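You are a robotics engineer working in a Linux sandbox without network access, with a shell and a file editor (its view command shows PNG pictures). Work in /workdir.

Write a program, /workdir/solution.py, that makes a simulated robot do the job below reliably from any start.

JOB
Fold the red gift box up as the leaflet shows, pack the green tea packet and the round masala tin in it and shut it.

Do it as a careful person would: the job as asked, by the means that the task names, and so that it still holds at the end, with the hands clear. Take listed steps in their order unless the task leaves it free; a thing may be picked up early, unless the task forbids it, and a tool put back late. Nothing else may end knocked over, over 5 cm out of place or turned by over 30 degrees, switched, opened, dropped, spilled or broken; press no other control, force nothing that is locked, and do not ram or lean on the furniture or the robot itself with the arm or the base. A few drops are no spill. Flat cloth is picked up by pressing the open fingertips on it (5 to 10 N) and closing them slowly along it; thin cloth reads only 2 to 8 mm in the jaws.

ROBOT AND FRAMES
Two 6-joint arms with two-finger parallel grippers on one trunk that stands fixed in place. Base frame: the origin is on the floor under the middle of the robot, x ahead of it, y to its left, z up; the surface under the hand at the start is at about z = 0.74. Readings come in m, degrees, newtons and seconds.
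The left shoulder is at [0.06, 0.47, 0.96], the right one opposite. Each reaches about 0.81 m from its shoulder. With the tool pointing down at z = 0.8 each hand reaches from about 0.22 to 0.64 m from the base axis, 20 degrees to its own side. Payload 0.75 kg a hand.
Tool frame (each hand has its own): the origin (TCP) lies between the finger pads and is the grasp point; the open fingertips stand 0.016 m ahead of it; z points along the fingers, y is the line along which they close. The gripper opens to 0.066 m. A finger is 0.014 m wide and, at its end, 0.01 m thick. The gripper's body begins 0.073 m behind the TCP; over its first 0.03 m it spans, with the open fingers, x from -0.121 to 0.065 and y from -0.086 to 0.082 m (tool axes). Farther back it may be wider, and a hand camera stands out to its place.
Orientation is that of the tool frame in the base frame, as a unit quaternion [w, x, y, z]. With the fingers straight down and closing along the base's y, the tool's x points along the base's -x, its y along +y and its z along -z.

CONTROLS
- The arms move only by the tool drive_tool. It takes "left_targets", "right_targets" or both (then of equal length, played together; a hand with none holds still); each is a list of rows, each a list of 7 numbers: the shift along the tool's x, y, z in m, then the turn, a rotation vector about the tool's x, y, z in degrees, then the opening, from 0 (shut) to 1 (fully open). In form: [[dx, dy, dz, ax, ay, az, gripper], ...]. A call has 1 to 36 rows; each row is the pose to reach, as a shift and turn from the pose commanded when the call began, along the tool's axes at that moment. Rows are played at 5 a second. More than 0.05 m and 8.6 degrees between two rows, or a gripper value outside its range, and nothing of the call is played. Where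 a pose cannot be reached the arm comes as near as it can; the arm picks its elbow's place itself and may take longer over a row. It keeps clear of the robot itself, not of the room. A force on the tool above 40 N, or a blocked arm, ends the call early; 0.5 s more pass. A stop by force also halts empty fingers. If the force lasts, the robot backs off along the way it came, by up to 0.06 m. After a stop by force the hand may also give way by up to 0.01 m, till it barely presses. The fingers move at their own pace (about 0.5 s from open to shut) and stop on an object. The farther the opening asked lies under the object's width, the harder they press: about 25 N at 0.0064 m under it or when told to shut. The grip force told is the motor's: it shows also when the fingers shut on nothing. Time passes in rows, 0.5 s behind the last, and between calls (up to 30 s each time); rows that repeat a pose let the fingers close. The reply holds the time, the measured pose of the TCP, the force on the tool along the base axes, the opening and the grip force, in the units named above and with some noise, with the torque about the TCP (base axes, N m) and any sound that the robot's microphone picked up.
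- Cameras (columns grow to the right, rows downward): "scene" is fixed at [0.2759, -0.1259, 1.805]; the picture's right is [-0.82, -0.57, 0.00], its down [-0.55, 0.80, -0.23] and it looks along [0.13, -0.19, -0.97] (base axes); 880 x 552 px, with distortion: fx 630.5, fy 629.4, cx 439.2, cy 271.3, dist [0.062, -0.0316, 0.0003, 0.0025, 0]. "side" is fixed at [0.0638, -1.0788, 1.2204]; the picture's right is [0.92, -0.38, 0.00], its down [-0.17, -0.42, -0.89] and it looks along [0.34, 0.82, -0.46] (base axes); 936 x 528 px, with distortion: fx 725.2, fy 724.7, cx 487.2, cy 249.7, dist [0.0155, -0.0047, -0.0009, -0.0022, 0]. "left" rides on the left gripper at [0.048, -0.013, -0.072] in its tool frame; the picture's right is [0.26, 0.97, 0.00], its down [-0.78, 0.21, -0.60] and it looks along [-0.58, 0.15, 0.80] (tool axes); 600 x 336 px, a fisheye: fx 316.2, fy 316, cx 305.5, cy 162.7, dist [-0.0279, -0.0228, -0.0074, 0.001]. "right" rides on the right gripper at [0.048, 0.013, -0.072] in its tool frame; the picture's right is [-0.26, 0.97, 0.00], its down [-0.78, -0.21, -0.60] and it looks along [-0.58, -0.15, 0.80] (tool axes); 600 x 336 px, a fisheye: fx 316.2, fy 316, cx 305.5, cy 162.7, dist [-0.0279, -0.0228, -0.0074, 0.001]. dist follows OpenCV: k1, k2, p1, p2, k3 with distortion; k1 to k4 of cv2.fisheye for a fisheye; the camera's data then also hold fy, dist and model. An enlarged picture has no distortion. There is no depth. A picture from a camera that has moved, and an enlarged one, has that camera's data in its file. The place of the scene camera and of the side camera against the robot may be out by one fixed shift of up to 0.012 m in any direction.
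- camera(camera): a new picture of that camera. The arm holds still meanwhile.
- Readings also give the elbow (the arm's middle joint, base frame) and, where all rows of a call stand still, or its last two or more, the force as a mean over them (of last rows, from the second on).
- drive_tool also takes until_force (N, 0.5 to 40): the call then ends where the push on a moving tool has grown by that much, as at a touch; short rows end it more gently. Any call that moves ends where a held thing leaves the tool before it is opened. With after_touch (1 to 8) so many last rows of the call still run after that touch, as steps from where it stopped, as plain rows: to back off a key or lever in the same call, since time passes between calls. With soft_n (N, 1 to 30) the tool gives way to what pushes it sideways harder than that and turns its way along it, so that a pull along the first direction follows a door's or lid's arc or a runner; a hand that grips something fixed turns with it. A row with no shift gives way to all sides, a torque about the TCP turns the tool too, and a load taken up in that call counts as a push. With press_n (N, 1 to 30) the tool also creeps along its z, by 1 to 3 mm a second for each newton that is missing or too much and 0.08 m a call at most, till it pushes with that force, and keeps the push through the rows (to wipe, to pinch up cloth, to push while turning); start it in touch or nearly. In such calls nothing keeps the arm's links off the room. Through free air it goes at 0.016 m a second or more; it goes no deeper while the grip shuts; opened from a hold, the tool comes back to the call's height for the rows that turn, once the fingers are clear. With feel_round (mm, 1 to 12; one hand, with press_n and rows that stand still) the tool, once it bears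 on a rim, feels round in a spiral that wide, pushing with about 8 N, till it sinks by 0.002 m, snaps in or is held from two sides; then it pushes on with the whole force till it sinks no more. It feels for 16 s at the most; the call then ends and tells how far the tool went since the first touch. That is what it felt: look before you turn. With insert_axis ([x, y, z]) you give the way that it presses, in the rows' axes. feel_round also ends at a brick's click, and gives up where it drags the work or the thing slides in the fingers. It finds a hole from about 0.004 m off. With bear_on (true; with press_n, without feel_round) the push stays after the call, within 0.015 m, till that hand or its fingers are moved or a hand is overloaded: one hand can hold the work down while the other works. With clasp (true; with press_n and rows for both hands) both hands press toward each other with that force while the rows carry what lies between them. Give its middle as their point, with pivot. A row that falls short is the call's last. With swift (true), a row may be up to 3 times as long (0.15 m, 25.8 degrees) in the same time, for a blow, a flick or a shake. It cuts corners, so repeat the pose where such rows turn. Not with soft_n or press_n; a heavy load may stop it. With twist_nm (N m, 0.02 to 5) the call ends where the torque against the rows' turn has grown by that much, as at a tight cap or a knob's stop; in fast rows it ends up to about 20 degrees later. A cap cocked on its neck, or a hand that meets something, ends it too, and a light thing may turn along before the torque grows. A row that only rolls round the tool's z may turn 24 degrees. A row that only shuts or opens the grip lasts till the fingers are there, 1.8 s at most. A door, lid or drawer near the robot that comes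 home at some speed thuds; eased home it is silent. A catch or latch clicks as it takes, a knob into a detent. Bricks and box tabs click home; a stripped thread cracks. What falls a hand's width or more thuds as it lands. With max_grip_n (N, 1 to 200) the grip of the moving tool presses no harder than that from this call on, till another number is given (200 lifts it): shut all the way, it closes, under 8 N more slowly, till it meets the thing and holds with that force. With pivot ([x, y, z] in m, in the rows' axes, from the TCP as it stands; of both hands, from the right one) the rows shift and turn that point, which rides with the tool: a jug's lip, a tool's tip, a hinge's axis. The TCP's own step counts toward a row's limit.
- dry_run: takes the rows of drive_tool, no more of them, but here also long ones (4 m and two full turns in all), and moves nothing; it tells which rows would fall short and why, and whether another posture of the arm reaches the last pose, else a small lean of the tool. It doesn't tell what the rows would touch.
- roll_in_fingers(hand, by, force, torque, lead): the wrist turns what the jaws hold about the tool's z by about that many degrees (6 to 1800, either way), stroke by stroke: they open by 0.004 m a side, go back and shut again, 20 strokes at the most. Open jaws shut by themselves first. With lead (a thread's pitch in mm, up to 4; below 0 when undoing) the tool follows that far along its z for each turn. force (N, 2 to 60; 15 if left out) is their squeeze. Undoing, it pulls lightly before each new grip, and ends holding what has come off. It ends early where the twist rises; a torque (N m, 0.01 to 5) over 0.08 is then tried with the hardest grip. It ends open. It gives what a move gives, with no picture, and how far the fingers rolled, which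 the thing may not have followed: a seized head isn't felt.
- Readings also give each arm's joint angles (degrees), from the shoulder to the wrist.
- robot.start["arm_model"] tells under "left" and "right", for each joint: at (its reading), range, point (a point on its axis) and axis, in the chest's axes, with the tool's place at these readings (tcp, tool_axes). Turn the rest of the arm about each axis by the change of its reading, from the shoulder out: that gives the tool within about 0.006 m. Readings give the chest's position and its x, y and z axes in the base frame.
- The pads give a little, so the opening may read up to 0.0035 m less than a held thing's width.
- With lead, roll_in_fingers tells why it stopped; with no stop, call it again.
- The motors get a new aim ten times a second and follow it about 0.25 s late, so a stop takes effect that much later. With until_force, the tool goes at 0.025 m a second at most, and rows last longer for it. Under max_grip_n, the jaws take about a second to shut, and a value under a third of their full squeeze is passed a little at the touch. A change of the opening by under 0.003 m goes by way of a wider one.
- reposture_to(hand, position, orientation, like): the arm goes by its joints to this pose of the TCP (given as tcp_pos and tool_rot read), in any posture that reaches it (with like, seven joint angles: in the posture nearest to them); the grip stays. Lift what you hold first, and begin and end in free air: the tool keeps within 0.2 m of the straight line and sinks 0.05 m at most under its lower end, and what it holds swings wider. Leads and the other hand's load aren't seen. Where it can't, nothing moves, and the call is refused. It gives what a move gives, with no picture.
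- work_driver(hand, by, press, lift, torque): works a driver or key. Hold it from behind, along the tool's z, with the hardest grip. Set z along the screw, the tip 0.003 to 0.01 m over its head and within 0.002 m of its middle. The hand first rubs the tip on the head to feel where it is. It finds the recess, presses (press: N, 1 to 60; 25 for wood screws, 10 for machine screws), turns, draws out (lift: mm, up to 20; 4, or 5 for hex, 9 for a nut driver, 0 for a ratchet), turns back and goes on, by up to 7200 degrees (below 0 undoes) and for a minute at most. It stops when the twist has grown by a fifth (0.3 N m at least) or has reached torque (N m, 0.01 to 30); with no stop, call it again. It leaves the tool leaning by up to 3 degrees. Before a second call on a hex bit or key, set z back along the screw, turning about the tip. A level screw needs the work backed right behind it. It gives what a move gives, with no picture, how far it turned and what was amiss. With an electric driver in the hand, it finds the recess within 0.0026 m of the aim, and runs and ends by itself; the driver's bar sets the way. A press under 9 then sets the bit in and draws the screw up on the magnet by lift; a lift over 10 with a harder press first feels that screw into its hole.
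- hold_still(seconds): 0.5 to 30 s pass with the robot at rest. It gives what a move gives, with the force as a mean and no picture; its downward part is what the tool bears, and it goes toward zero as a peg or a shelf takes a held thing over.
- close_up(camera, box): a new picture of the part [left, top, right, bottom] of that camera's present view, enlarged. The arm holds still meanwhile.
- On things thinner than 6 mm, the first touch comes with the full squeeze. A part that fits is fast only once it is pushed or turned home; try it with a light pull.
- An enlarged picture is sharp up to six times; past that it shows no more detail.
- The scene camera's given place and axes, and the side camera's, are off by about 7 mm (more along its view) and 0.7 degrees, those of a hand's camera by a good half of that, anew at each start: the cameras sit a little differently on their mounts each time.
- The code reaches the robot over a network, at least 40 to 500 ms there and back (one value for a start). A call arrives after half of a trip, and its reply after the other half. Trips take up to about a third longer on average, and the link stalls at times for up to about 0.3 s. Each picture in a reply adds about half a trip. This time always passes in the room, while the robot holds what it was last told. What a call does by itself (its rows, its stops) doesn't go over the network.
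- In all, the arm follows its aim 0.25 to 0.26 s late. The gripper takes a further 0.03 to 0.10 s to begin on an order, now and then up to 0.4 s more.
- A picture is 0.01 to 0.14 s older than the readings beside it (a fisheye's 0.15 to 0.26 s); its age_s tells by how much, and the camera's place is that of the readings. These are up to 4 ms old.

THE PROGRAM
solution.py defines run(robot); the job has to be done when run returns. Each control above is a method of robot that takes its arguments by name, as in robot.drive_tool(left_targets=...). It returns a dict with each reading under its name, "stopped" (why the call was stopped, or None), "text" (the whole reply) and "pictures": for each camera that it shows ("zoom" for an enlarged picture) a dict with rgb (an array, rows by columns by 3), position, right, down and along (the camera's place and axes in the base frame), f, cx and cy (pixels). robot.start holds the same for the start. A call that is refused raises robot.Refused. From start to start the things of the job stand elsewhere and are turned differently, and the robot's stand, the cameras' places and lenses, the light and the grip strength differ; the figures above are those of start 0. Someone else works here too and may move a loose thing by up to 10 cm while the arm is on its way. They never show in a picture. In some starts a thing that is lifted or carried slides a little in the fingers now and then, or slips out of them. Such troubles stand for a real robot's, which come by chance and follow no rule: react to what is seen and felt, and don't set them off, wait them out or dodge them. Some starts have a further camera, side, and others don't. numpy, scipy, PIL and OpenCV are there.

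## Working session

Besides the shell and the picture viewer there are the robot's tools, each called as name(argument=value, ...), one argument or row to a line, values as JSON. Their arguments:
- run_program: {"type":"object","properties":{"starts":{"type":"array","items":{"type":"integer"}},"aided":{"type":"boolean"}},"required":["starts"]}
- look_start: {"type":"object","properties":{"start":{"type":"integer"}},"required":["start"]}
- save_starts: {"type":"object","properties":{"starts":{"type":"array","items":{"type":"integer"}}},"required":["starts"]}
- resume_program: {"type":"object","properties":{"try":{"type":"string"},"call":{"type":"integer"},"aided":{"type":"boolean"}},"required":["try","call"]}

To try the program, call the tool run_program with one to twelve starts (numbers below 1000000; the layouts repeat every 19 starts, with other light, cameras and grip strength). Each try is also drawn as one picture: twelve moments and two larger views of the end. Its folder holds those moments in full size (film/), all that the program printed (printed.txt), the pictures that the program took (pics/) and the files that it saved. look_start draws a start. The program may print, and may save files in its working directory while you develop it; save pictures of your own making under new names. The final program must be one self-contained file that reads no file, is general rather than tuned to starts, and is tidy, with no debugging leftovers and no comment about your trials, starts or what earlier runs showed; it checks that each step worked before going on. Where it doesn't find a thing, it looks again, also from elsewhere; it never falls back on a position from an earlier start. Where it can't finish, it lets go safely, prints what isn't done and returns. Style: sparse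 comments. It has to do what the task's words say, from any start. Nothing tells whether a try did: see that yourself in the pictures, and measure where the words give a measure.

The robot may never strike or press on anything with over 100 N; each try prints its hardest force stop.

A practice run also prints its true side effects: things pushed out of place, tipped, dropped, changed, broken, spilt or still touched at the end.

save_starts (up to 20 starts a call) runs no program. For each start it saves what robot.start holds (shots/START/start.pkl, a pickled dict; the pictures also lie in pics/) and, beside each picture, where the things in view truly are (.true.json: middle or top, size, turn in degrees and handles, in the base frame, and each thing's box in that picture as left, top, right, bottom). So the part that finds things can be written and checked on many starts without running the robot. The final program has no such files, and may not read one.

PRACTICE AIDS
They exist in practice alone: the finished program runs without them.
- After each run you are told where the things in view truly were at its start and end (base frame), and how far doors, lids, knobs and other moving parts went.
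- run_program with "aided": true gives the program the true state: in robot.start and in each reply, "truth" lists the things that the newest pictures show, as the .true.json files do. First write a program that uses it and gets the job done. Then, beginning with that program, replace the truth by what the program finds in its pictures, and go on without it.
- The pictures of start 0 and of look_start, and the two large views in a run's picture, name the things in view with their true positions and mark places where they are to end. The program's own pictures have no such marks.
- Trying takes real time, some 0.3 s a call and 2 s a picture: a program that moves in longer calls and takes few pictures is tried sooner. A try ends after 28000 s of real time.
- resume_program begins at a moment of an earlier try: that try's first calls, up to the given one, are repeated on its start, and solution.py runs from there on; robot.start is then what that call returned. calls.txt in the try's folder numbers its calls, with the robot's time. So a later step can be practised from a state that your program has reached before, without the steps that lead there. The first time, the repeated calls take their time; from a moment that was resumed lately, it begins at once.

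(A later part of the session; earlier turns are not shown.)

```bash
cd /workdir && for r in 046 047 048 049 051; do echo "== $r"; cut -c1-150 runs/${r}_start16/log.txt | sed 's/  */ /g' | head -42; done; cat e36.py | cut -c1-260
```

```text
== 046
0 bw=84 fw=84 rbe=89 rfe=89 riw=95 row=90 rwt=84 box [0.386, -0.15, 0.747] yaw 82.0 tilt 0
settled [ 0.19 0.08 0. 0.27 0. -0.34] t 411.1 e [-1.5 1.9 0.5] F [-1.7 -0.5 -3.3] w 65.6 0N bw=84 fw=84 lbe=-4 lfe=-5 riw=95 box [0.386, -0.
closed ['1.18', '0.93', '0.96', '0.76', '0.83', '-0.14'] t 419.0 e [0.2 3.5 0.5] F [ 4.6 4.3 13.7] w 64.5 7N bw=84 fw=84 lbe=-4 lfe=-5 riw=95 box [0.
lean 35 w 56 t 422.0 e [0.6 1.6 0.2] F [-4.5 -6.7 26.1] w 60.1 8N bw=84 fw=84 lbe=-4 lfe=-5 liw=43 lwt=2 box [0.388, -0.15, 0.747] yaw 81.0 tilt 0
held t 424.7 e [0.9 2.1 0.2] F [-4.1 -5.2 27.2] w 60.2 8N bw=84 fw=84 lbe=-4 lfe=-5 liw=44 box [0.388, -0.15, 0.747] yaw 81.0 tilt 0
away t 427.5 e [-2. 0.4 0.2] F [ 0.9 -0.8 -4.8] w 65.9 0N bw=84 fw=84 lbe=-4 lfe=-5 liw=20 box [0.388, -0.15, 0.747] yaw 81.0 tilt 0
p1 bw=84 fw=84 lbe=-4 lfe=-5 liw=20 box [0.388, -0.15, 0.747] yaw 81.0 tilt 0
pinned t 444.4 e [ 0.5 -0.4 1.3] F [-0.1 -1.5 19.5] w 60.2 0N fw=84 lbe=-4 liw=20 rbe=89 rfe=89 riw=94 row=90 rwt=87 box [0.388, -0.149, 0.747] yaw 8
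behind t 445.7 e [-1.7 -0.2 1.1] F [-2.5 -1.9 4.5] w 0.0 26N fw=84 lbe=-4 liw=20 rbe=89 rfe=89 riw=92 row=90 rwt=88 box [0.388, -0.149, 0.747] yaw 8
146 t 450.1 e [ 0.1 -1.3 -1.2] F [-3.6 -3.2 3.6] w 0.0 26N bw=84 lbe=140 lfe=-5 rbe=89 rfe=89 riw=91 row=90 rwt=90 box [0.391, -0.145, 0.747] yaw 83.
held t 455.7 e [ 0.7 -0.8 -1. ] F [-2.2 -1.1 3. ] w 0.0 26N bw=84 lbe=140 lfe=-5 rbe=89 rfe=89 riw=90 row=90 rwt=90 box [0.391, -0.145, 0.747] yaw 83
 bw=84 lbe=140 lfe=-5 rbe=89 rfe=89 riw=90 row=90 rwt=90 box [0.391, -0.145, 0.747] yaw 83.0 tilt 0
free t 460.2 e [ 1. 0.3 -0.3] F [-0.9 0.3 -4.6] w 0.0 26N fw=84 lbe=82 lfe=-5 liw=17 rbe=89 rfe=89 riw=90 row=90 rwt=90 box [0.391, -0.145, 0.747] 
shut t 471.6 e [-0.2 0.5 -0. ] F [0.1 1.2 7.6] w 1.0 33N fw=85 lbe=82 lfe=-5 liw=17 rbe=89 rfe=90 riw=90 row=90 rwt=91 box [0.391, -0.145, 0.747] yaw
152 t 479.6 e [-0. 1. 0.1] F [-4.9 -4.1 2.2] w 0.9 33N bw=84 fw=85 lbe=82 lfe=152 rbe=90 rfe=90 riw=88 row=90 rwt=92 box [0.392, -0.145, 0.747] y
free t 491.6 e [ 0.7 1.4 -0.4] F [-1.1 0.3 -2.9] w 23.6 0N fw=88 lbe=82 lfe=89 rbe=90 rfe=90 riw=87 row=90 rwt=93 box [0.392, -0.144, 0.747] yaw 84.
ears fw=88 lbe=82 lfe=89 rbe=90 rfe=90 riw=87 row=90 rwt=93 box [0.392, -0.144, 0.747] yaw 84.0 tilt 0
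at edge bw=85 fw=88 liw=17 rbe=90 rfe=90 riw=87 row=90 rwt=94 box [0.393, -0.144, 0.747] yaw 84.0 tilt 0
48 39 t 508.0 e [ 0.7 -1.5 -0.8] F [-4.4 -3.9 0.8] w 49.7 0N bw=85 fw=88 liw=44 low=37 lwt=12 rbe=90 rfe=90 riw=86 row=90 rwt=95 box [0.394, -0.144, 
79 60 t 514.3 e [ 1.2 0. -0.7] F [-6.3 -4.8 1.7] w 49.7 0N lbe=87 lfe=89 liw=60 low=71 lwt=12 rbe=90 rfe=90 riw=85 row=90 rwt=96 box [0.394, -0.143
86 98 t 518.8 e [1.1 0.6 0.8] F [-5. -5. 1.7] w 49.7 0N lbe=88 lfe=89 liw=91 low=81 lwt=12 rbe=90 rfe=90 riw=84 row=90 rwt=96 box [0.394, -0.143, 0
88 135 t 522.7 e [1.9 2.3 1.8] F [1.4 0.2 2.7] w 39.7 0N fw=88 lbe=89 lfe=89 liw=123 low=86 lwt=9 rbe=90 rfe=90 riw=84 row=90 rwt=97 box [0.394, -0.14
90 165 t 525.4 e [3.6 1.1 2.1] F [2. 2. 3.7] w 18.2 1N fw=88 lbe=90 lfe=90 liw=137 low=90 lwt=25 rbe=90 rfe=90 riw=84 row=90 rwt=97 box [0.394, -0.1
shut t 528.0 e [-1.2 0.8 -3.5] F [ 7.6 8.3 -8.7] w 5.5 13N fw=88 lbe=90 lfe=90 liw=126 low=90 lwt=53 rbe=90 rfe=90 riw=83 row=90 rwt=97 box [0.392, 
down 5 t 529.1 e [-1.1 0.6 -2. ] F [0.7 1.6 3.2] w 5.5 13N fw=88 lbe=90 lfe=90 liw=126 low=90 lwt=54 rbe=90 rfe=90 riw=83 row=90 rwt=97 box [0.392, -
down 10 t 530.2 e [-0.9 0.4 -2.1] F [-0.2 2.1 9.9] w 5.6 13N fw=88 lbe=90 lfe=90 liw=125 low=90 lwt=54 rbe=90 rfe=90 riw=83 row=90 rwt=97 box [0.39
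down 15 t 531.3 e [-0.8 0.5 -2.3] F [ 1. 2.3 15.5] w 5.6 14N fw=88 lbe=90 lfe=90 liw=125 low=90 lwt=55 rbe=90 rfe=90 riw=83 row=90 rwt=97 box [0.39
down 20 t 532.4 e [-0.7 0.4 -2.5] F [ 2.5 3. 20.6] w 5.6 13N fw=88 lbe=90 lfe=90 liw=124 low=90 lwt=55 rbe=90 rfe=90 riw=83 row=90 rwt=97 box [0.39
down 25 t 533.5 e [-0.7 0.5 -2.8] F [-0.2 1.5 20.5] w 5.6 14N fw=88 lbe=90 lfe=90 liw=124 low=90 lwt=56 rbe=90 rfe=90 riw=83 row=90 rwt=97 box [0.39
down 30 t 535.1 e [-1.2 0.1 -6.7] F [ 4.3 4.4 20.1] w 5.7 14N fw=88 lbe=90 lfe=90 liw=123 low=90 lwt=57 rbe=90 rfe=90 riw=83 row=90 rwt=97 box [0.39
end lbe=84 lfe=89 liw=75 low=52 lwt=30 rbe=90 rfe=90 riw=83 row=90 rwt=97 box [0.392, -0.143, 0.747] yaw 84.0 tilt 0
== 047
0 fw=88 lbe=79 lfe=88 rbe=90 rfe=90 riw=88 row=90 rwt=93 box [0.392, -0.145, 0.747] yaw 83.0 tilt 0
at edge bw=85 fw=88 liw=18 rbe=90 rfe=90 riw=87 row=90 rwt=93 box [0.392, -0.145, 0.747] yaw 83.0 tilt 0
48 52 t 506.3 e [ 0.3 -4. -1.8] F [-5.9 -4.2 1.3] w 50.4 0N fw=88 lfe=88 liw=51 low=38 lwt=13 rbe=90 rfe=90 riw=86 row=90 rwt=94 box [0.393, -0.144,
86 68 t 509.2 e [ 0.4 -1.8 -0.3] F [-5. -3.6 1.7] w 50.4 0N lbe=88 lfe=88 liw=66 low=79 lwt=13 rbe=90 rfe=90 riw=86 row=90 rwt=95 box [0.393, -0.144
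rest t 515.0 e [ 1.3 -2.1 -1.1] F [1.3 0.1 3.6] w 50.4 0N bw=85 fw=87 liw=52 low=27 lwt=5 rbe=90 rfe=90 riw=85 row=90 rwt=95 box [0.393, -0.144, 0.747
 bw=85 fw=87 liw=52 low=27 lwt=5 rbe=90 rfe=90 riw=85 row=90 rwt=95 box [0.393, -0.144, 0.747] yaw 84.0 tilt 0
(135, 54) t 517.2 e [-0.7 -4.2 -1.5] F [-6.9 -4.2 3.3] w 50.3 0N fw=87 lbe=80 lfe=88 liw=81 low=29 lwt=11 rbe=90 rfe=90 riw=85 row=90 rwt=96 box [0.3
(120, 62) t 518.5 e [ 0.2 -4.1 -1.9] F [-4.3 -3.6 2.9] w 50.4 0N lbe=82 lfe=88 liw=87 low=43 lwt=11 rbe=90 rfe=90 riw=85 row=90 rwt=96 box [0.394, -0
(105, 67) t 519.8 e [ 0.4 -3. -0.9] F [-5.9 -4.6 2.3] w 50.4 0N lbe=85 lfe=88 liw=86 low=59 lwt=10 rbe=90 rfe=90 riw=84 row=90 rwt=96 box [0.394, -0
(94, 69) t 520.9 e [ 0.3 -3.3 -0.8] F [-5.6 -4.2 2.1] w 50.2 0N lbe=86 lfe=88 liw=84 low=68 lwt=10 rbe=90 rfe=90 riw=84 row=90 rwt=96 box [0.394, -0.
(90, 68) t 521.8 e [ 0.1 -2.9 -0. ] F [-5.1 -4. 1.7] w 50.2 0N lbe=87 lfe=88 liw=85 low=72 lwt=10 rbe=90 rfe=90 riw=84 row=90 rwt=96 box [0.394, -0.
(86, 65) t 522.8 e [ 0.5 -1.5 -0.2] F [-4.8 -4.5 2.8] w 50.2 0N lbe=88 lfe=88 liw=92 low=77 lwt=10 rbe=90 rfe=90 riw=84 row=90 rwt=96 box [0.394, -0.
(84, 61) t 523.7 e [ 0.6 -1.2 1.2] F [-5.7 -5. 3.6] w 50.4 0N lbe=88 lfe=88 liw=104 low=79 lwt=11 rbe=90 rfe=90 riw=84 row=90 rwt=96 box [0.394, -0
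(84, 60, None, 7) t 524.7 e [1. 0.7 1. ] F [-0.2 -0.3 10.2] w 50.4 0N lbe=90 lfe=89 liw=108 low=81 lwt=11 rbe=90 rfe=90 riw=84 row=90 rwt=96 box [0.3
(84, 60, None, 14) t 525.5 e [1.1 1.1 0.7] F [ 0.5 -0.9 17.1] w 50.4 0N lbe=90 lfe=89 liw=109 low=82 lwt=11 rbe=90 rfe=90 riw=84 row=90 rwt=96 box [0.
(84, 60, None, 14) t 526.4 e [1.1 1.3 0.5] F [-0.6 1.1 16.4] w 50.4 0N lbe=90 lfe=89 liw=109 low=82 lwt=11 rbe=90 rfe=90 riw=84 row=90 rwt=96 box [0.
(82, 60) t 527.3 e [ 0.6 -1. 0.9] F [-4.2 -3.6 3.9] w 50.4 0N lbe=88 lfe=89 liw=110 low=81 lwt=10 rbe=90 rfe=90 riw=84 row=90 rwt=97 box [0.394, -0
(75, 59) t 528.5 e [ 1.7 -1.9 0.2] F [-4.8 -4. 3.2] w 50.4 0N lbe=89 lfe=89 liw=113 low=85 lwt=9 rbe=90 rfe=90 riw=84 row=90 rwt=97 box [0.394, -0.
(62, 55) t 529.8 e [ 1.4 -2.3 0.4] F [-4.6 -4.2 1.8] w 50.4 0N lbe=90 lfe=90 liw=110 low=90 lwt=8 rbe=90 rfe=90 riw=84 row=90 rwt=97 box [0.394, -0.
(52, 45, 98) t 531.1 e [ 1.8 -1.8 -0. ] F [-4.7 -4.8 1.9] w 46.2 0N fw=87 lbe=89 lfe=89 liw=116 low=89 lwt=8 rbe=90 rfe=90 riw=84 row=90 rwt=97 box [
(52, 35, 89) t 532.1 e [ 1.3 -1.8 0.1] F [-4.8 -3.5 2.7] w 37.6 0N fw=87 lbe=89 lfe=89 liw=127 low=88 lwt=8 rbe=90 rfe=90 riw=84 row=90 rwt=97 box [
(60, 28, 88) t 533.2 e [ 1.5 -0.4 0.1] F [1.5 1.1 3.4] w 27.7 0N fw=87 lbe=90 lfe=90 liw=140 low=90 lwt=9 rbe=90 rfe=90 riw=84 row=90 rwt=97 box [0.3
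(72, 27, 87) t 534.6 e [-0. 1.5 0. ] F [ 5.4 7.5 -0.4] w 15.5 2N fw=87 lbe=90 lfe=90 liw=136 low=90 lwt=27 rbe=90 rfe=90 riw=84 row=90 rwt=97 box 
shut t 537.0 e [-1.4 0.7 -3.6] F [ 5.8 6.8 -5.3] w 5.8 10N fw=87 lbe=90 lfe=90 liw=126 low=90 lwt=53 rbe=90 rfe=90 riw=84 row=90 rwt=97 box [0.393, 
down 5 t 538.0 e [-1.3 0.4 -2.6] F [0.2 2.1 6.5] w 5.6 11N fw=88 lbe=90 lfe=90 liw=126 low=90 lwt=54 rbe=90 rfe=90 riw=84 row=90 rwt=97 box [0.393, -
down 10 t 539.1 e [-1.1 0.3 -2.7] F [ 1.5 3. 12.5] w 5.6 11N fw=88 lbe=90 lfe=90 liw=125 low=90 lwt=55 rbe=90 rfe=90 riw=84 row=90 rwt=97 box [0.39
down 15 t 540.2 e [-1.1 0.3 -2.9] F [-1.4 1.1 15.3] w 5.6 11N fw=88 lbe=90 lfe=90 liw=124 low=90 lwt=55 rbe=90 rfe=90 riw=84 row=90 rwt=97 box [0.39
down 20 t 541.3 e [-1.3 0.3 -4. ] F [-0.4 3.2 17.6] w 5.9 12N fw=88 lbe=90 lfe=90 liw=124 low=90 lwt=56 rbe=90 rfe=90 riw=84 row=90 rwt=97 box [0.39
down 25 t 542.4 e [-1.5 0.2 -5.6] F [ 1.8 4.4 17.9] w 5.9 11N fw=88 lbe=90 lfe=90 liw=124 low=90 lwt=56 rbe=90 rfe=90 riw=84 row=90 rwt=97 box [0.39
down 30 t 543.5 e [-2. 0.1 -7.9] F [ 4. 5.3 18. ] w 6.0 12N fw=88 lbe=90 lfe=90 liw=123 low=90 lwt=57 rbe=90 rfe=90 riw=84 row=90 rwt=97 box [0.39
end lbe=84 lfe=88 liw=77 low=52 lwt=29 rbe=90 rfe=90 riw=84 row=90 rwt=97 box [0.393, -0.143, 0.747] yaw 84.0 tilt 0
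== 048
0 fw=88 lbe=79 lfe=88 rbe=90 rfe=90 riw=88 row=90 rwt=93 box [0.392, -0.145, 0.747] yaw 83.0 tilt 0
at edge bw=85 fw=88 liw=18 rbe=90 rfe=90 riw=87 row=90 rwt=94 box [0.392, -0.145, 0.747] yaw 83.0 tilt 0
48 42 t 506.9 e [-0.2 -2.4 -0.4] F [-5.2 -4. 0.4] w 0.0 23N lbe=79 lfe=88 liw=47 low=35 lwt=13 rbe=90 rfe=90 riw=86 row=90 rwt=94 box [0.392, -0.144
75 42 t 509.0 e [ 0.2 -2.9 -0.8] F [-6.3 -4.3 1. ] w 0.0 22N lbe=85 lfe=88 liw=53 low=59 lwt=13 rbe=90 rfe=90 riw=86 row=90 rwt=95 box [0.393, -0.144
rest t 515.1 e [-0.8 -0.5 -0.8] F [-4.7 0.1 3.5] w 0.0 23N fw=87 lbe=80 lfe=88 liw=28 low=30 rbe=90 rfe=90 riw=85 row=90 rwt=95 box [0.393, -0.144, 
 fw=87 lbe=80 lfe=88 liw=28 low=30 rbe=90 rfe=90 riw=85 row=90 rwt=95 box [0.393, -0.144, 0.747] yaw 84.0 tilt 0
[-140. -12. 14.] t 517.0 e [-0.1 -1.7 -1.8] F [-4.8 -1.8 2.4] w 0.0 23N fw=87 lbe=80 lfe=88 liw=28 low=36 rbe=90 rfe=90 riw=85 row=90 rwt=95 box [
[-136. -12. 19.] t 518.2 e [-0.2 -0.8 -0.3] F [-1. -1.6 -5.3] w 0.0 23N fw=87 lbe=81 lfe=88 liw=28 low=42 rbe=90 rfe=90 riw=85 row=90 rwt=96 box [
[-129. -12. 29.] t 519.5 e [-0.3 -1. -0.6] F [-0.4 -1.4 -4.3] w 0.0 23N fw=87 lbe=83 lfe=88 liw=28 low=49 rbe=90 rfe=90 riw=85 row=90 rwt=96 box [
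[-119. -12. 37.] t 520.8 e [-0.9 -1.6 -0.9] F [-1. -0.6 -5.4] w 0.0 23N fw=87 lbe=84 lfe=88 liw=29 low=56 lwt=2 rbe=90 rfe=90 riw=85 row=90 rwt=96
[-107. -12. 42.] t 522.1 e [ 0.2 -2.7 -1.5] F [-1.5 -1.8 -4.8] w 0.0 23N lbe=87 lfe=88 liw=28 low=70 rbe=90 rfe=90 riw=84 row=90 rwt=96 box [0.393,
[-95. -12. 44.] t 523.4 e [ 0.8 -3. -1.2] F [-4.9 -2.9 3.3] w 0.0 23N lbe=89 lfe=89 liw=28 low=85 rbe=90 rfe=90 riw=84 row=90 rwt=96 box [0.393, -0
[-94. -12. 52.] t 524.5 e [ 0.2 -2.1 -1.6] F [-0.4 -1.3 -4.7] w 0.0 22N lbe=89 lfe=89 liw=28 low=87 rbe=90 rfe=90 riw=84 row=90 rwt=96 box [0.393, -0
[-93. -12. 60.] t 525.6 e [-0.1 -2. -1. ] F [-0.8 -2.4 -5.1] w 0.0 23N lbe=89 lfe=89 liw=28 low=88 rbe=90 rfe=90 riw=84 row=90 rwt=96 box [0.393, -0
[-90. -12. 65.] t 526.5 e [ 0. -2. -1.3] F [-1.2 -1.9 -3.5] w 0.0 23N lbe=89 lfe=90 liw=28 low=89 rbe=90 rfe=90 riw=84 row=90 rwt=96 box [0.393, -0
[-87. -12. 63.] t 527.4 e [ 1.2 -2.4 0.5] F [-5.2 -3.7 5.4] w 0.0 23N lbe=90 lfe=90 liw=33 low=90 lwt=6 rbe=90 rfe=90 riw=84 row=90 rwt=96 box [0.3
[-86. -12. 62.] t 528.3 e [ 1.6 -0.7 0.3] F [-3.1 -6.7 8.9] w 0.0 23N lbe=96 lfe=102 liw=39 low=91 lwt=15 rbe=90 rfe=90 riw=84 row=90 rwt=96 box [0
[-84. -12. 62.] t 529.6 e [ 2.1 -0.9 1.3] F [-2.8 -7.5 9.9] w 0.0 23N lbe=100 lfe=110 liw=36 low=91 lwt=38 rbe=90 rfe=90 riw=84 row=90 rwt=96 box [
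[-83. -12. 60.] t 531.1 e [ 2.4 -0.6 1.1] F [-4.1 -3.3 17.2] w 0.0 22N lbe=96 lfe=102 liw=24 low=91 lwt=87 rbe=90 rfe=90 riw=84 row=90 rwt=96 box [0
[-83. -12. 60.] t 532.0 e [ 2.5 -0.5 1.1] F [-3.1 -3.3 16.5] w 0.0 23N lbe=95 lfe=102 liw=24 low=91 lwt=88 rbe=90 rfe=90 riw=84 row=90 rwt=96 box [0
[-82. -12. 63.] t 532.9 e [ 1.9 -1.6 0.9] F [ 1.3 -0.9 -1.9] w 0.0 23N lbe=90 lfe=90 liw=26 low=90 lwt=59 rbe=90 rfe=90 riw=84 row=90 rwt=96 box [0.
[-72. -12. 66.] t 534.0 e [ 0.7 -3.4 -0.5] F [-5.2 -4.7 0.5] w 0.0 23N lbe=90 lfe=90 liw=28 low=90 lwt=55 rbe=90 rfe=90 riw=84 row=90 rwt=96 box [0.
[-58. -12. 69.] t 535.4 e [ 0.8 -2.8 -0.8] F [-5.6 -4.1 1.1] w 0.0 23N fw=87 lbe=89 lfe=89 liw=30 low=88 lwt=54 rbe=90 rfe=90 riw=84 row=90 rwt=96 b
(56, 69, 100) t 536.9 e [1.5 0.2 0.5] F [ 6.1 4.4 -2.8] w 44.1 0N lbe=87 lfe=88 liw=36 low=72 lwt=64 rbe=90 rfe=90 riw=84 row=90 rwt=96 box [0.394, -
(50, 58, 98) t 538.5 e [2.6 0.2 2.2] F [-4.6 -4.3 5.9] w 48.5 1N lbe=88 lfe=88 liw=34 low=75 lwt=73 rbe=90 rfe=90 riw=84 row=90 rwt=97 box [0.394, -0
(48, 45, 94) t 540.3 e [ 3.5 9.9 16.2] F [-7.8 -4.1 22.4] w 45.9 0N fw=87 lbe=107 lfe=89 liw=14 low=89 lwt=85 rbe=90 rfe=90 riw=83 row=90 rwt=97 box 
 HALT stopped in row 2 (right hand): the force on the tool passed its limit at 46 N (the readings are from after the stop); the commanded pose is now
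(52, 35, 89) t 541.6 e [0. 0. 0.] F [-3. -2. 5.5] w 41.1 0N fw=87 lbe=90 lfe=97 liw=22 low=90 lwt=77 rbe=90 rfe=90 riw=83 row=90 rwt=97 box [0.394,
 HALT stopped in row 7 (right hand): the force on the tool passed its limit at 44 N (the readings are from after the stop); the commanded pose is now
(60, 26, 88) t 544.0 e [0. 0. 0.] F [-0.5 -0.5 4. ] w 28.8 0N lbe=90 lfe=90 liw=22 low=90 lwt=78 rbe=90 rfe=90 riw=83 row=90 rwt=96 box [0.398, -0.13
 HALT stopped in row 8 (right hand): the force on the tool passed its limit at 48 N (the readings are from after the stop); the commanded pose is now
(72, 22, 87) t 546.5 e [0. 0. 0.] F [0.6 0.9 2.1] w 22.7 0N lbe=89 lfe=89 liw=22 low=87 lwt=84 rbe=90 rfe=90 riw=83 row=90 rwt=96 box [0.401, -0.131, 
 HALT stopped in row 4 (right hand): the force on the tool passed its limit at 41 N (the readings are from after the stop); the commanded pose is now
shut t 548.0 e [0. 0. 0.] F [-1. -3. 3.6] w 8.2 0N lbe=89 lfe=89 liw=22 low=88 lwt=80 rbe=90 rfe=90 riw=83 row=90 rwt=96 box [0.402, -0.126, 0.747]
 HALT stopped in row 26 (right hand): the force on the tool passed its limit at 40 N (the readings are from after the stop); the commanded pose is no
down 5 t 553.8 e [0. 0. 0.] F [-1.7 -0.8 2.3] w 0.3 0N lbe=92 lfe=89 liw=11 low=81 lwt=91 rbe=90 rfe=90 riw=83 row=90 rwt=96 box [0.403, -0.125, 0.74
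 HALT stopped in row 22 (right hand): the force on the tool passed its limit at 40 N (the readings are from after the stop); the commanded pose is no
down 10 t 558.9 e [0. 0. 0.] F [-2.4 -0.9 3.1] w 0.3 0N fw=87 lbe=88 lfe=88 liw=9 low=80 lwt=93 rbe=90 rfe=90 riw=83 row=90 rwt=96 box [0.404, -0.124
 HALT stopped in row 22 (right hand): the force on the tool passed its limit at 40 N (the readings are from after the stop); the commanded pose is no
down 15 t 563.9 e [0. 0. 0.] F [-2.1 -1.5 3. ] w 0.3 0N fw=87 lbe=88 lfe=88 liw=9 low=77 lwt=94 rbe=90 rfe=90 riw=83 row=90 rwt=96 box [0.405, -0.124
 HALT stopped in row 22 (right hand): the force on the tool passed its limit at 41 N (the readings are from after the stop); the commanded pose is no
down 20 t 568.8 e [0. 0. 0.] F [-0.8 -1.3 3.9] w 0.3 1N fw=87 lbe=88 lfe=88 liw=10 low=77 lwt=93 rbe=90 rfe=90 riw=83 row=90 rwt=96 box [0.405, -0.12
== 049
0 lbe=89 lfe=90 liw=30 low=89 lwt=65 rbe=90 rfe=90 riw=84 row=90 rwt=96 box [0.394, -0.143, 0.747] yaw 84.0 tilt 0
rest t 536.7 e [ 1.2 -1.2 1.6] F [ 5.7 1.5 -2.5] w 66.0 0N fw=87 lfe=88 liw=29 low=51 lwt=45 rbe=90 rfe=90 riw=84 row=90 rwt=96 box [0.394, -0.143, 
[-139. -12. 65.] t 538.2 e [-0.3 0.1 -0.1] F [ 0.6 -0.6 2.9] w 66.0 0N lbe=84 lfe=88 liw=29 low=51 lwt=45 rbe=90 rfe=90 riw=84 row=90 rwt=96 box 
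[-131. -12. 53.] t 539.5 e [-0.5 -0.3 -0.5] F [-5.9 -1.7 2.8] w 66.1 0N lbe=83 lfe=88 liw=36 low=48 lwt=61 rbe=90 rfe=90 riw=84 row=90 rwt=97 box 
[-111. -12. 54.] t 541.0 e [-0.1 -0.9 -0.7] F [-5.3 -2.6 2. ] w 66.0 0N lbe=86 lfe=88 liw=35 low=64 lwt=61 rbe=90 rfe=90 riw=84 row=90 rwt=97 box 
[-91. -12. 52.] t 542.5 e [ 0.8 -0.4 -0.8] F [-5.6 -2.2 0.9] w 66.0 0N lbe=88 lfe=88 liw=35 low=80 lwt=60 rbe=90 rfe=90 riw=84 row=90 rwt=97 box [0.
[-82. -12. 55.] t 543.6 e [ 0.6 -0.4 -1.4] F [-4.5 -2.4 0. ] w 44.9 0N lbe=88 lfe=88 liw=37 low=76 lwt=63 rbe=90 rfe=90 riw=84 row=90 rwt=97 box [0.
[-76. -12. 56.] t 545.3 e [ 0.6 -1.2 -0.6] F [-5.7 -4.1 2.3] w 40.0 0N lbe=88 lfe=89 liw=37 low=80 lwt=61 rbe=90 rfe=90 riw=84 row=90 rwt=97 box [0.
[-70. -12. 53.] t 546.7 e [ 1.5 -1. 0. ] F [-4.6 -2.8 2.3] w 41.0 0N lbe=89 lfe=89 liw=35 low=87 lwt=59 rbe=90 rfe=90 riw=83 row=90 rwt=97 box [0.
[-68. -12. 45.] t 548.1 e [ 1.2 -0.4 0.4] F [-5.6 -3.5 2.1] w 41.0 0N fw=87 lbe=90 lfe=90 liw=40 low=90 lwt=71 rbe=90 rfe=90 riw=83 row=90 rwt=97 b
[-70. -12. 35.] t 549.4 e [0.5 0.2 1.3] F [-4. -4.3 1.7] w 34.9 0N fw=87 lbe=89 lfe=89 liw=46 low=89 lwt=85 rbe=90 rfe=90 riw=83 row=90 rwt=97 box 
[-74. -12. 26.] t 550.6 e [1.9 0.4 2.1] F [-0.1 1.5 3.4] w 30.9 0N fw=87 lbe=90 lfe=90 liw=50 low=90 lwt=97 rbe=90 rfe=90 riw=83 row=90 rwt=97 box 
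 HALT stopped in row 2 (right hand): the held thing left the tool; the commanded pose is now the measured one []
== 051
0 lbe=84 lfe=88 liw=46 low=50 lwt=57 rbe=89 rfe=90 riw=82 row=90 rwt=97 box [0.397, -0.14, 0.747] yaw 87.0 tilt 0
rest t 570.8 e [ 1.4 -2. 1.1] F [0.9 0.1 2.4] w 65.8 0N fw=87 lfe=88 liw=46 low=49 lwt=56 rbe=90 rfe=90 riw=82 row=90 rwt=97 box [0.398, -0.139, 0.7
28 t 576.1 e [-0.1 -1.7 0.1] F [-4.9 -3.1 1.2] w 40.8 0N lbe=89 lfe=89 liw=46 low=83 lwt=56 rbe=90 rfe=90 riw=82 row=90 rwt=97 box [0.399, -0.139, 0
[-68. -12. 45.] t 577.4 e [-0.1 -0.3 -0. ] F [-4.8 -3.5 1.6] w 41.3 1N fw=87 lbe=89 lfe=89 liw=52 low=84 lwt=65 rbe=90 rfe=90 riw=82 row=90 rwt=97 b
[-69. -12. 35.] t 578.8 e [ 0.6 0.4 -0.4] F [-4.8 -4.7 2.1] w 38.1 0N fw=87 lbe=89 lfe=89 liw=66 low=87 lwt=70 rbe=90 rfe=90 riw=82 row=90 rwt=97 b
[-70. -12. 22.] t 580.1 e [0.7 0.7 0.7] F [-0.6 2.4 2.2] w 34.6 0N fw=87 lbe=89 lfe=89 liw=68 low=88 lwt=80 rbe=90 rfe=90 riw=82 row=90 rwt=97 box 
[-73. -12. 14.] t 581.3 e [0.3 1.4 0.3] F [1.1 1.3 2.9] w 29.9 0N fw=87 lbe=89 lfe=89 liw=71 low=89 lwt=86 rbe=90 rfe=90 riw=82 row=90 rwt=97 box [0.
[-76. -12. 11.] t 582.2 e [0.8 0.9 0.3] F [1.3 1.5 2.9] w 22.5 0N fw=87 lbe=89 lfe=89 liw=74 low=89 lwt=90 rbe=90 rfe=90 riw=82 row=90 rwt=97 box [0.
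[-78. -12. 11.] t 583.1 e [0.8 2.2 0.3] F [ 4.5 4.8 -4.6] w 18.8 0N fw=87 lbe=89 lfe=89 liw=76 low=89 lwt=91 rbe=90 rfe=90 riw=82 row=90 rwt=97 box 
shut t 585.5 e [0.4 2.7 0.7] F [ 6.4 7.1 -0.9] w 6.1 20N fw=87 lbe=90 lfe=90 liw=106 low=90 lwt=74 rbe=89 rfe=90 riw=82 row=90 rwt=97 box [0.4, -0.13
down 5 t 586.6 e [-0.6 2.5 0.2] F [5.9 8.4 0.6] w 6.1 19N fw=87 lbe=90 lfe=90 liw=106 low=90 lwt=74 rbe=89 rfe=90 riw=82 row=90 rwt=97 box [0.399, -
down 10 t 587.7 e [-1.1 2.3 -0.1] F [7.6 7.8 0.3] w 6.1 20N fw=87 lbe=90 lfe=90 liw=106 low=90 lwt=74 rbe=89 rfe=90 riw=82 row=90 rwt=97 box [0.399, 
down 15 t 588.8 e [-1.1 2.2 -0. ] F [5.4 6.3 4. ] w 6.1 20N fw=87 lbe=90 lfe=90 liw=106 low=90 lwt=74 rbe=89 rfe=90 riw=82 row=90 rwt=97 box [0.399, 
down 20 t 589.9 e [-1.1 2.3 -0. ] F [5.6 6.4 9.2] w 6.1 20N fw=87 lbe=90 lfe=90 liw=106 low=90 lwt=74 rbe=89 rfe=90 riw=82 row=90 rwt=97 box [0.399, 
down 25 t 590.9 e [-1.1 2.2 -0. ] F [ 5.5 5.4 12.5] w 6.1 19N fw=87 lbe=90 lfe=90 liw=106 low=90 lwt=74 rbe=89 rfe=90 riw=82 row=90 rwt=97 box [0.39
down 30 t 592.0 e [-1. 2.2 -0. ] F [ 0.8 3.9 14.3] w 6.1 20N fw=87 lbe=90 lfe=90 liw=105 low=90 lwt=75 rbe=89 rfe=90 riw=82 row=90 rwt=97 box [0.39
end lbe=90 lfe=90 liw=101 low=90 lwt=78 rbe=90 rfe=90 riw=82 row=90 rwt=97 box [0.399, -0.137, 0.747] yaw 88.0 tilt 0
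def run(robot):
    d=Dev(robot,('right',)); b=d.b; a=d.r; s=-1
    d.look('0',(0,0,40),.3)
    e0=17
    P=lambda o,bend,g=0,**k: rollpose(s,o,bend,g,h=12,**k)
    p,R,g,_=P(0,e0); p[2]=3
    def T(x,z,lean,N=0):
        w=V(-s*sind(lean),0,-cosd(lean)); return (V(s*x,-12,z),aimed(w,Y),0,N*w)
    C=lambda x,z,lean=35: T(x+10*cosd(lean),z-10*sind(lean),lean)
    travel(d,(p+V(s*10,0,40),R,g,0),high=.8); go(d,[(p+V(s*10,0,8),R,g,0)]); b.settle('right'); go(d,[(p+V(s*8,0,0),R,g,0),(p,R,g,0)],step=.003); d.look('at edge',(0,0,40),.3)
    go(d,[(p+V(-3*s,0,0),R,g,0),P(5,30),P(10,34),P(20,38),P(32,40),P(48,42)],step=.006); d.sh('48 42')
    go(d,[P(62,42),P(75,42)],step=.008); d.sh('75 42')
    b.take(robot.hold_still(seconds=2))
    go(d,[P(60,38),P(40,34),C(175,70,15),C(165,30),C(150,18)],step=.015); d.sh('rest'); d.look('',(0,0,40),.3)
    for w in (C(132,20),C(128,25),C(121,35),C(111,43),C(99,48),C(87,50),C(86,58),C(85,66),C(82,71),C(79,69),T(86.5,62.5,35,6),T(84.5,61.5,20,10),T(83,60,0,14),T(83,60,0,14),T(82,63,0),T(72,66,0),T(58,69,0)):
        go(d,[w],step=.006); d.sh(str(w[0].round()))
    F=lambda x,z,bx=None,N=0: (V(s*(x+(50 if bx is None else bx-x)/2),-12,z),R,50 if bx is None else bx-x,N)
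    for w in ((56,69,100),(50,58,98),(48,45,94),(52,35,89),(60,26,88),(72,22,87)):
        go(d,[F(*w)],step=.006); d.sh(str(w))
    Q=lambda z,g,N=0: (V(s*(83.6-max(g-7,0)/2),-12,z),R,g,N)
    go(d,[Q(22,12),Q(22,7)]+[Q(22,0)]*5,limit=15); d.sh('shut')
    for N in (5,10,15,20,25,30):
        if 'click' in b.reply['text']: break
        go(d,[Q(21,0,N)]*2,step=.002); d.sh('down %d'%N)
    go(d,[Q(22,0,0)]+[(V(s*83.6,-12,22),R,g,0) for g in (12,24,24)]+[(V(s*83.6,-12,80),R,24,0)],limit=200); d.look('end',(0,0,40),.3)
```

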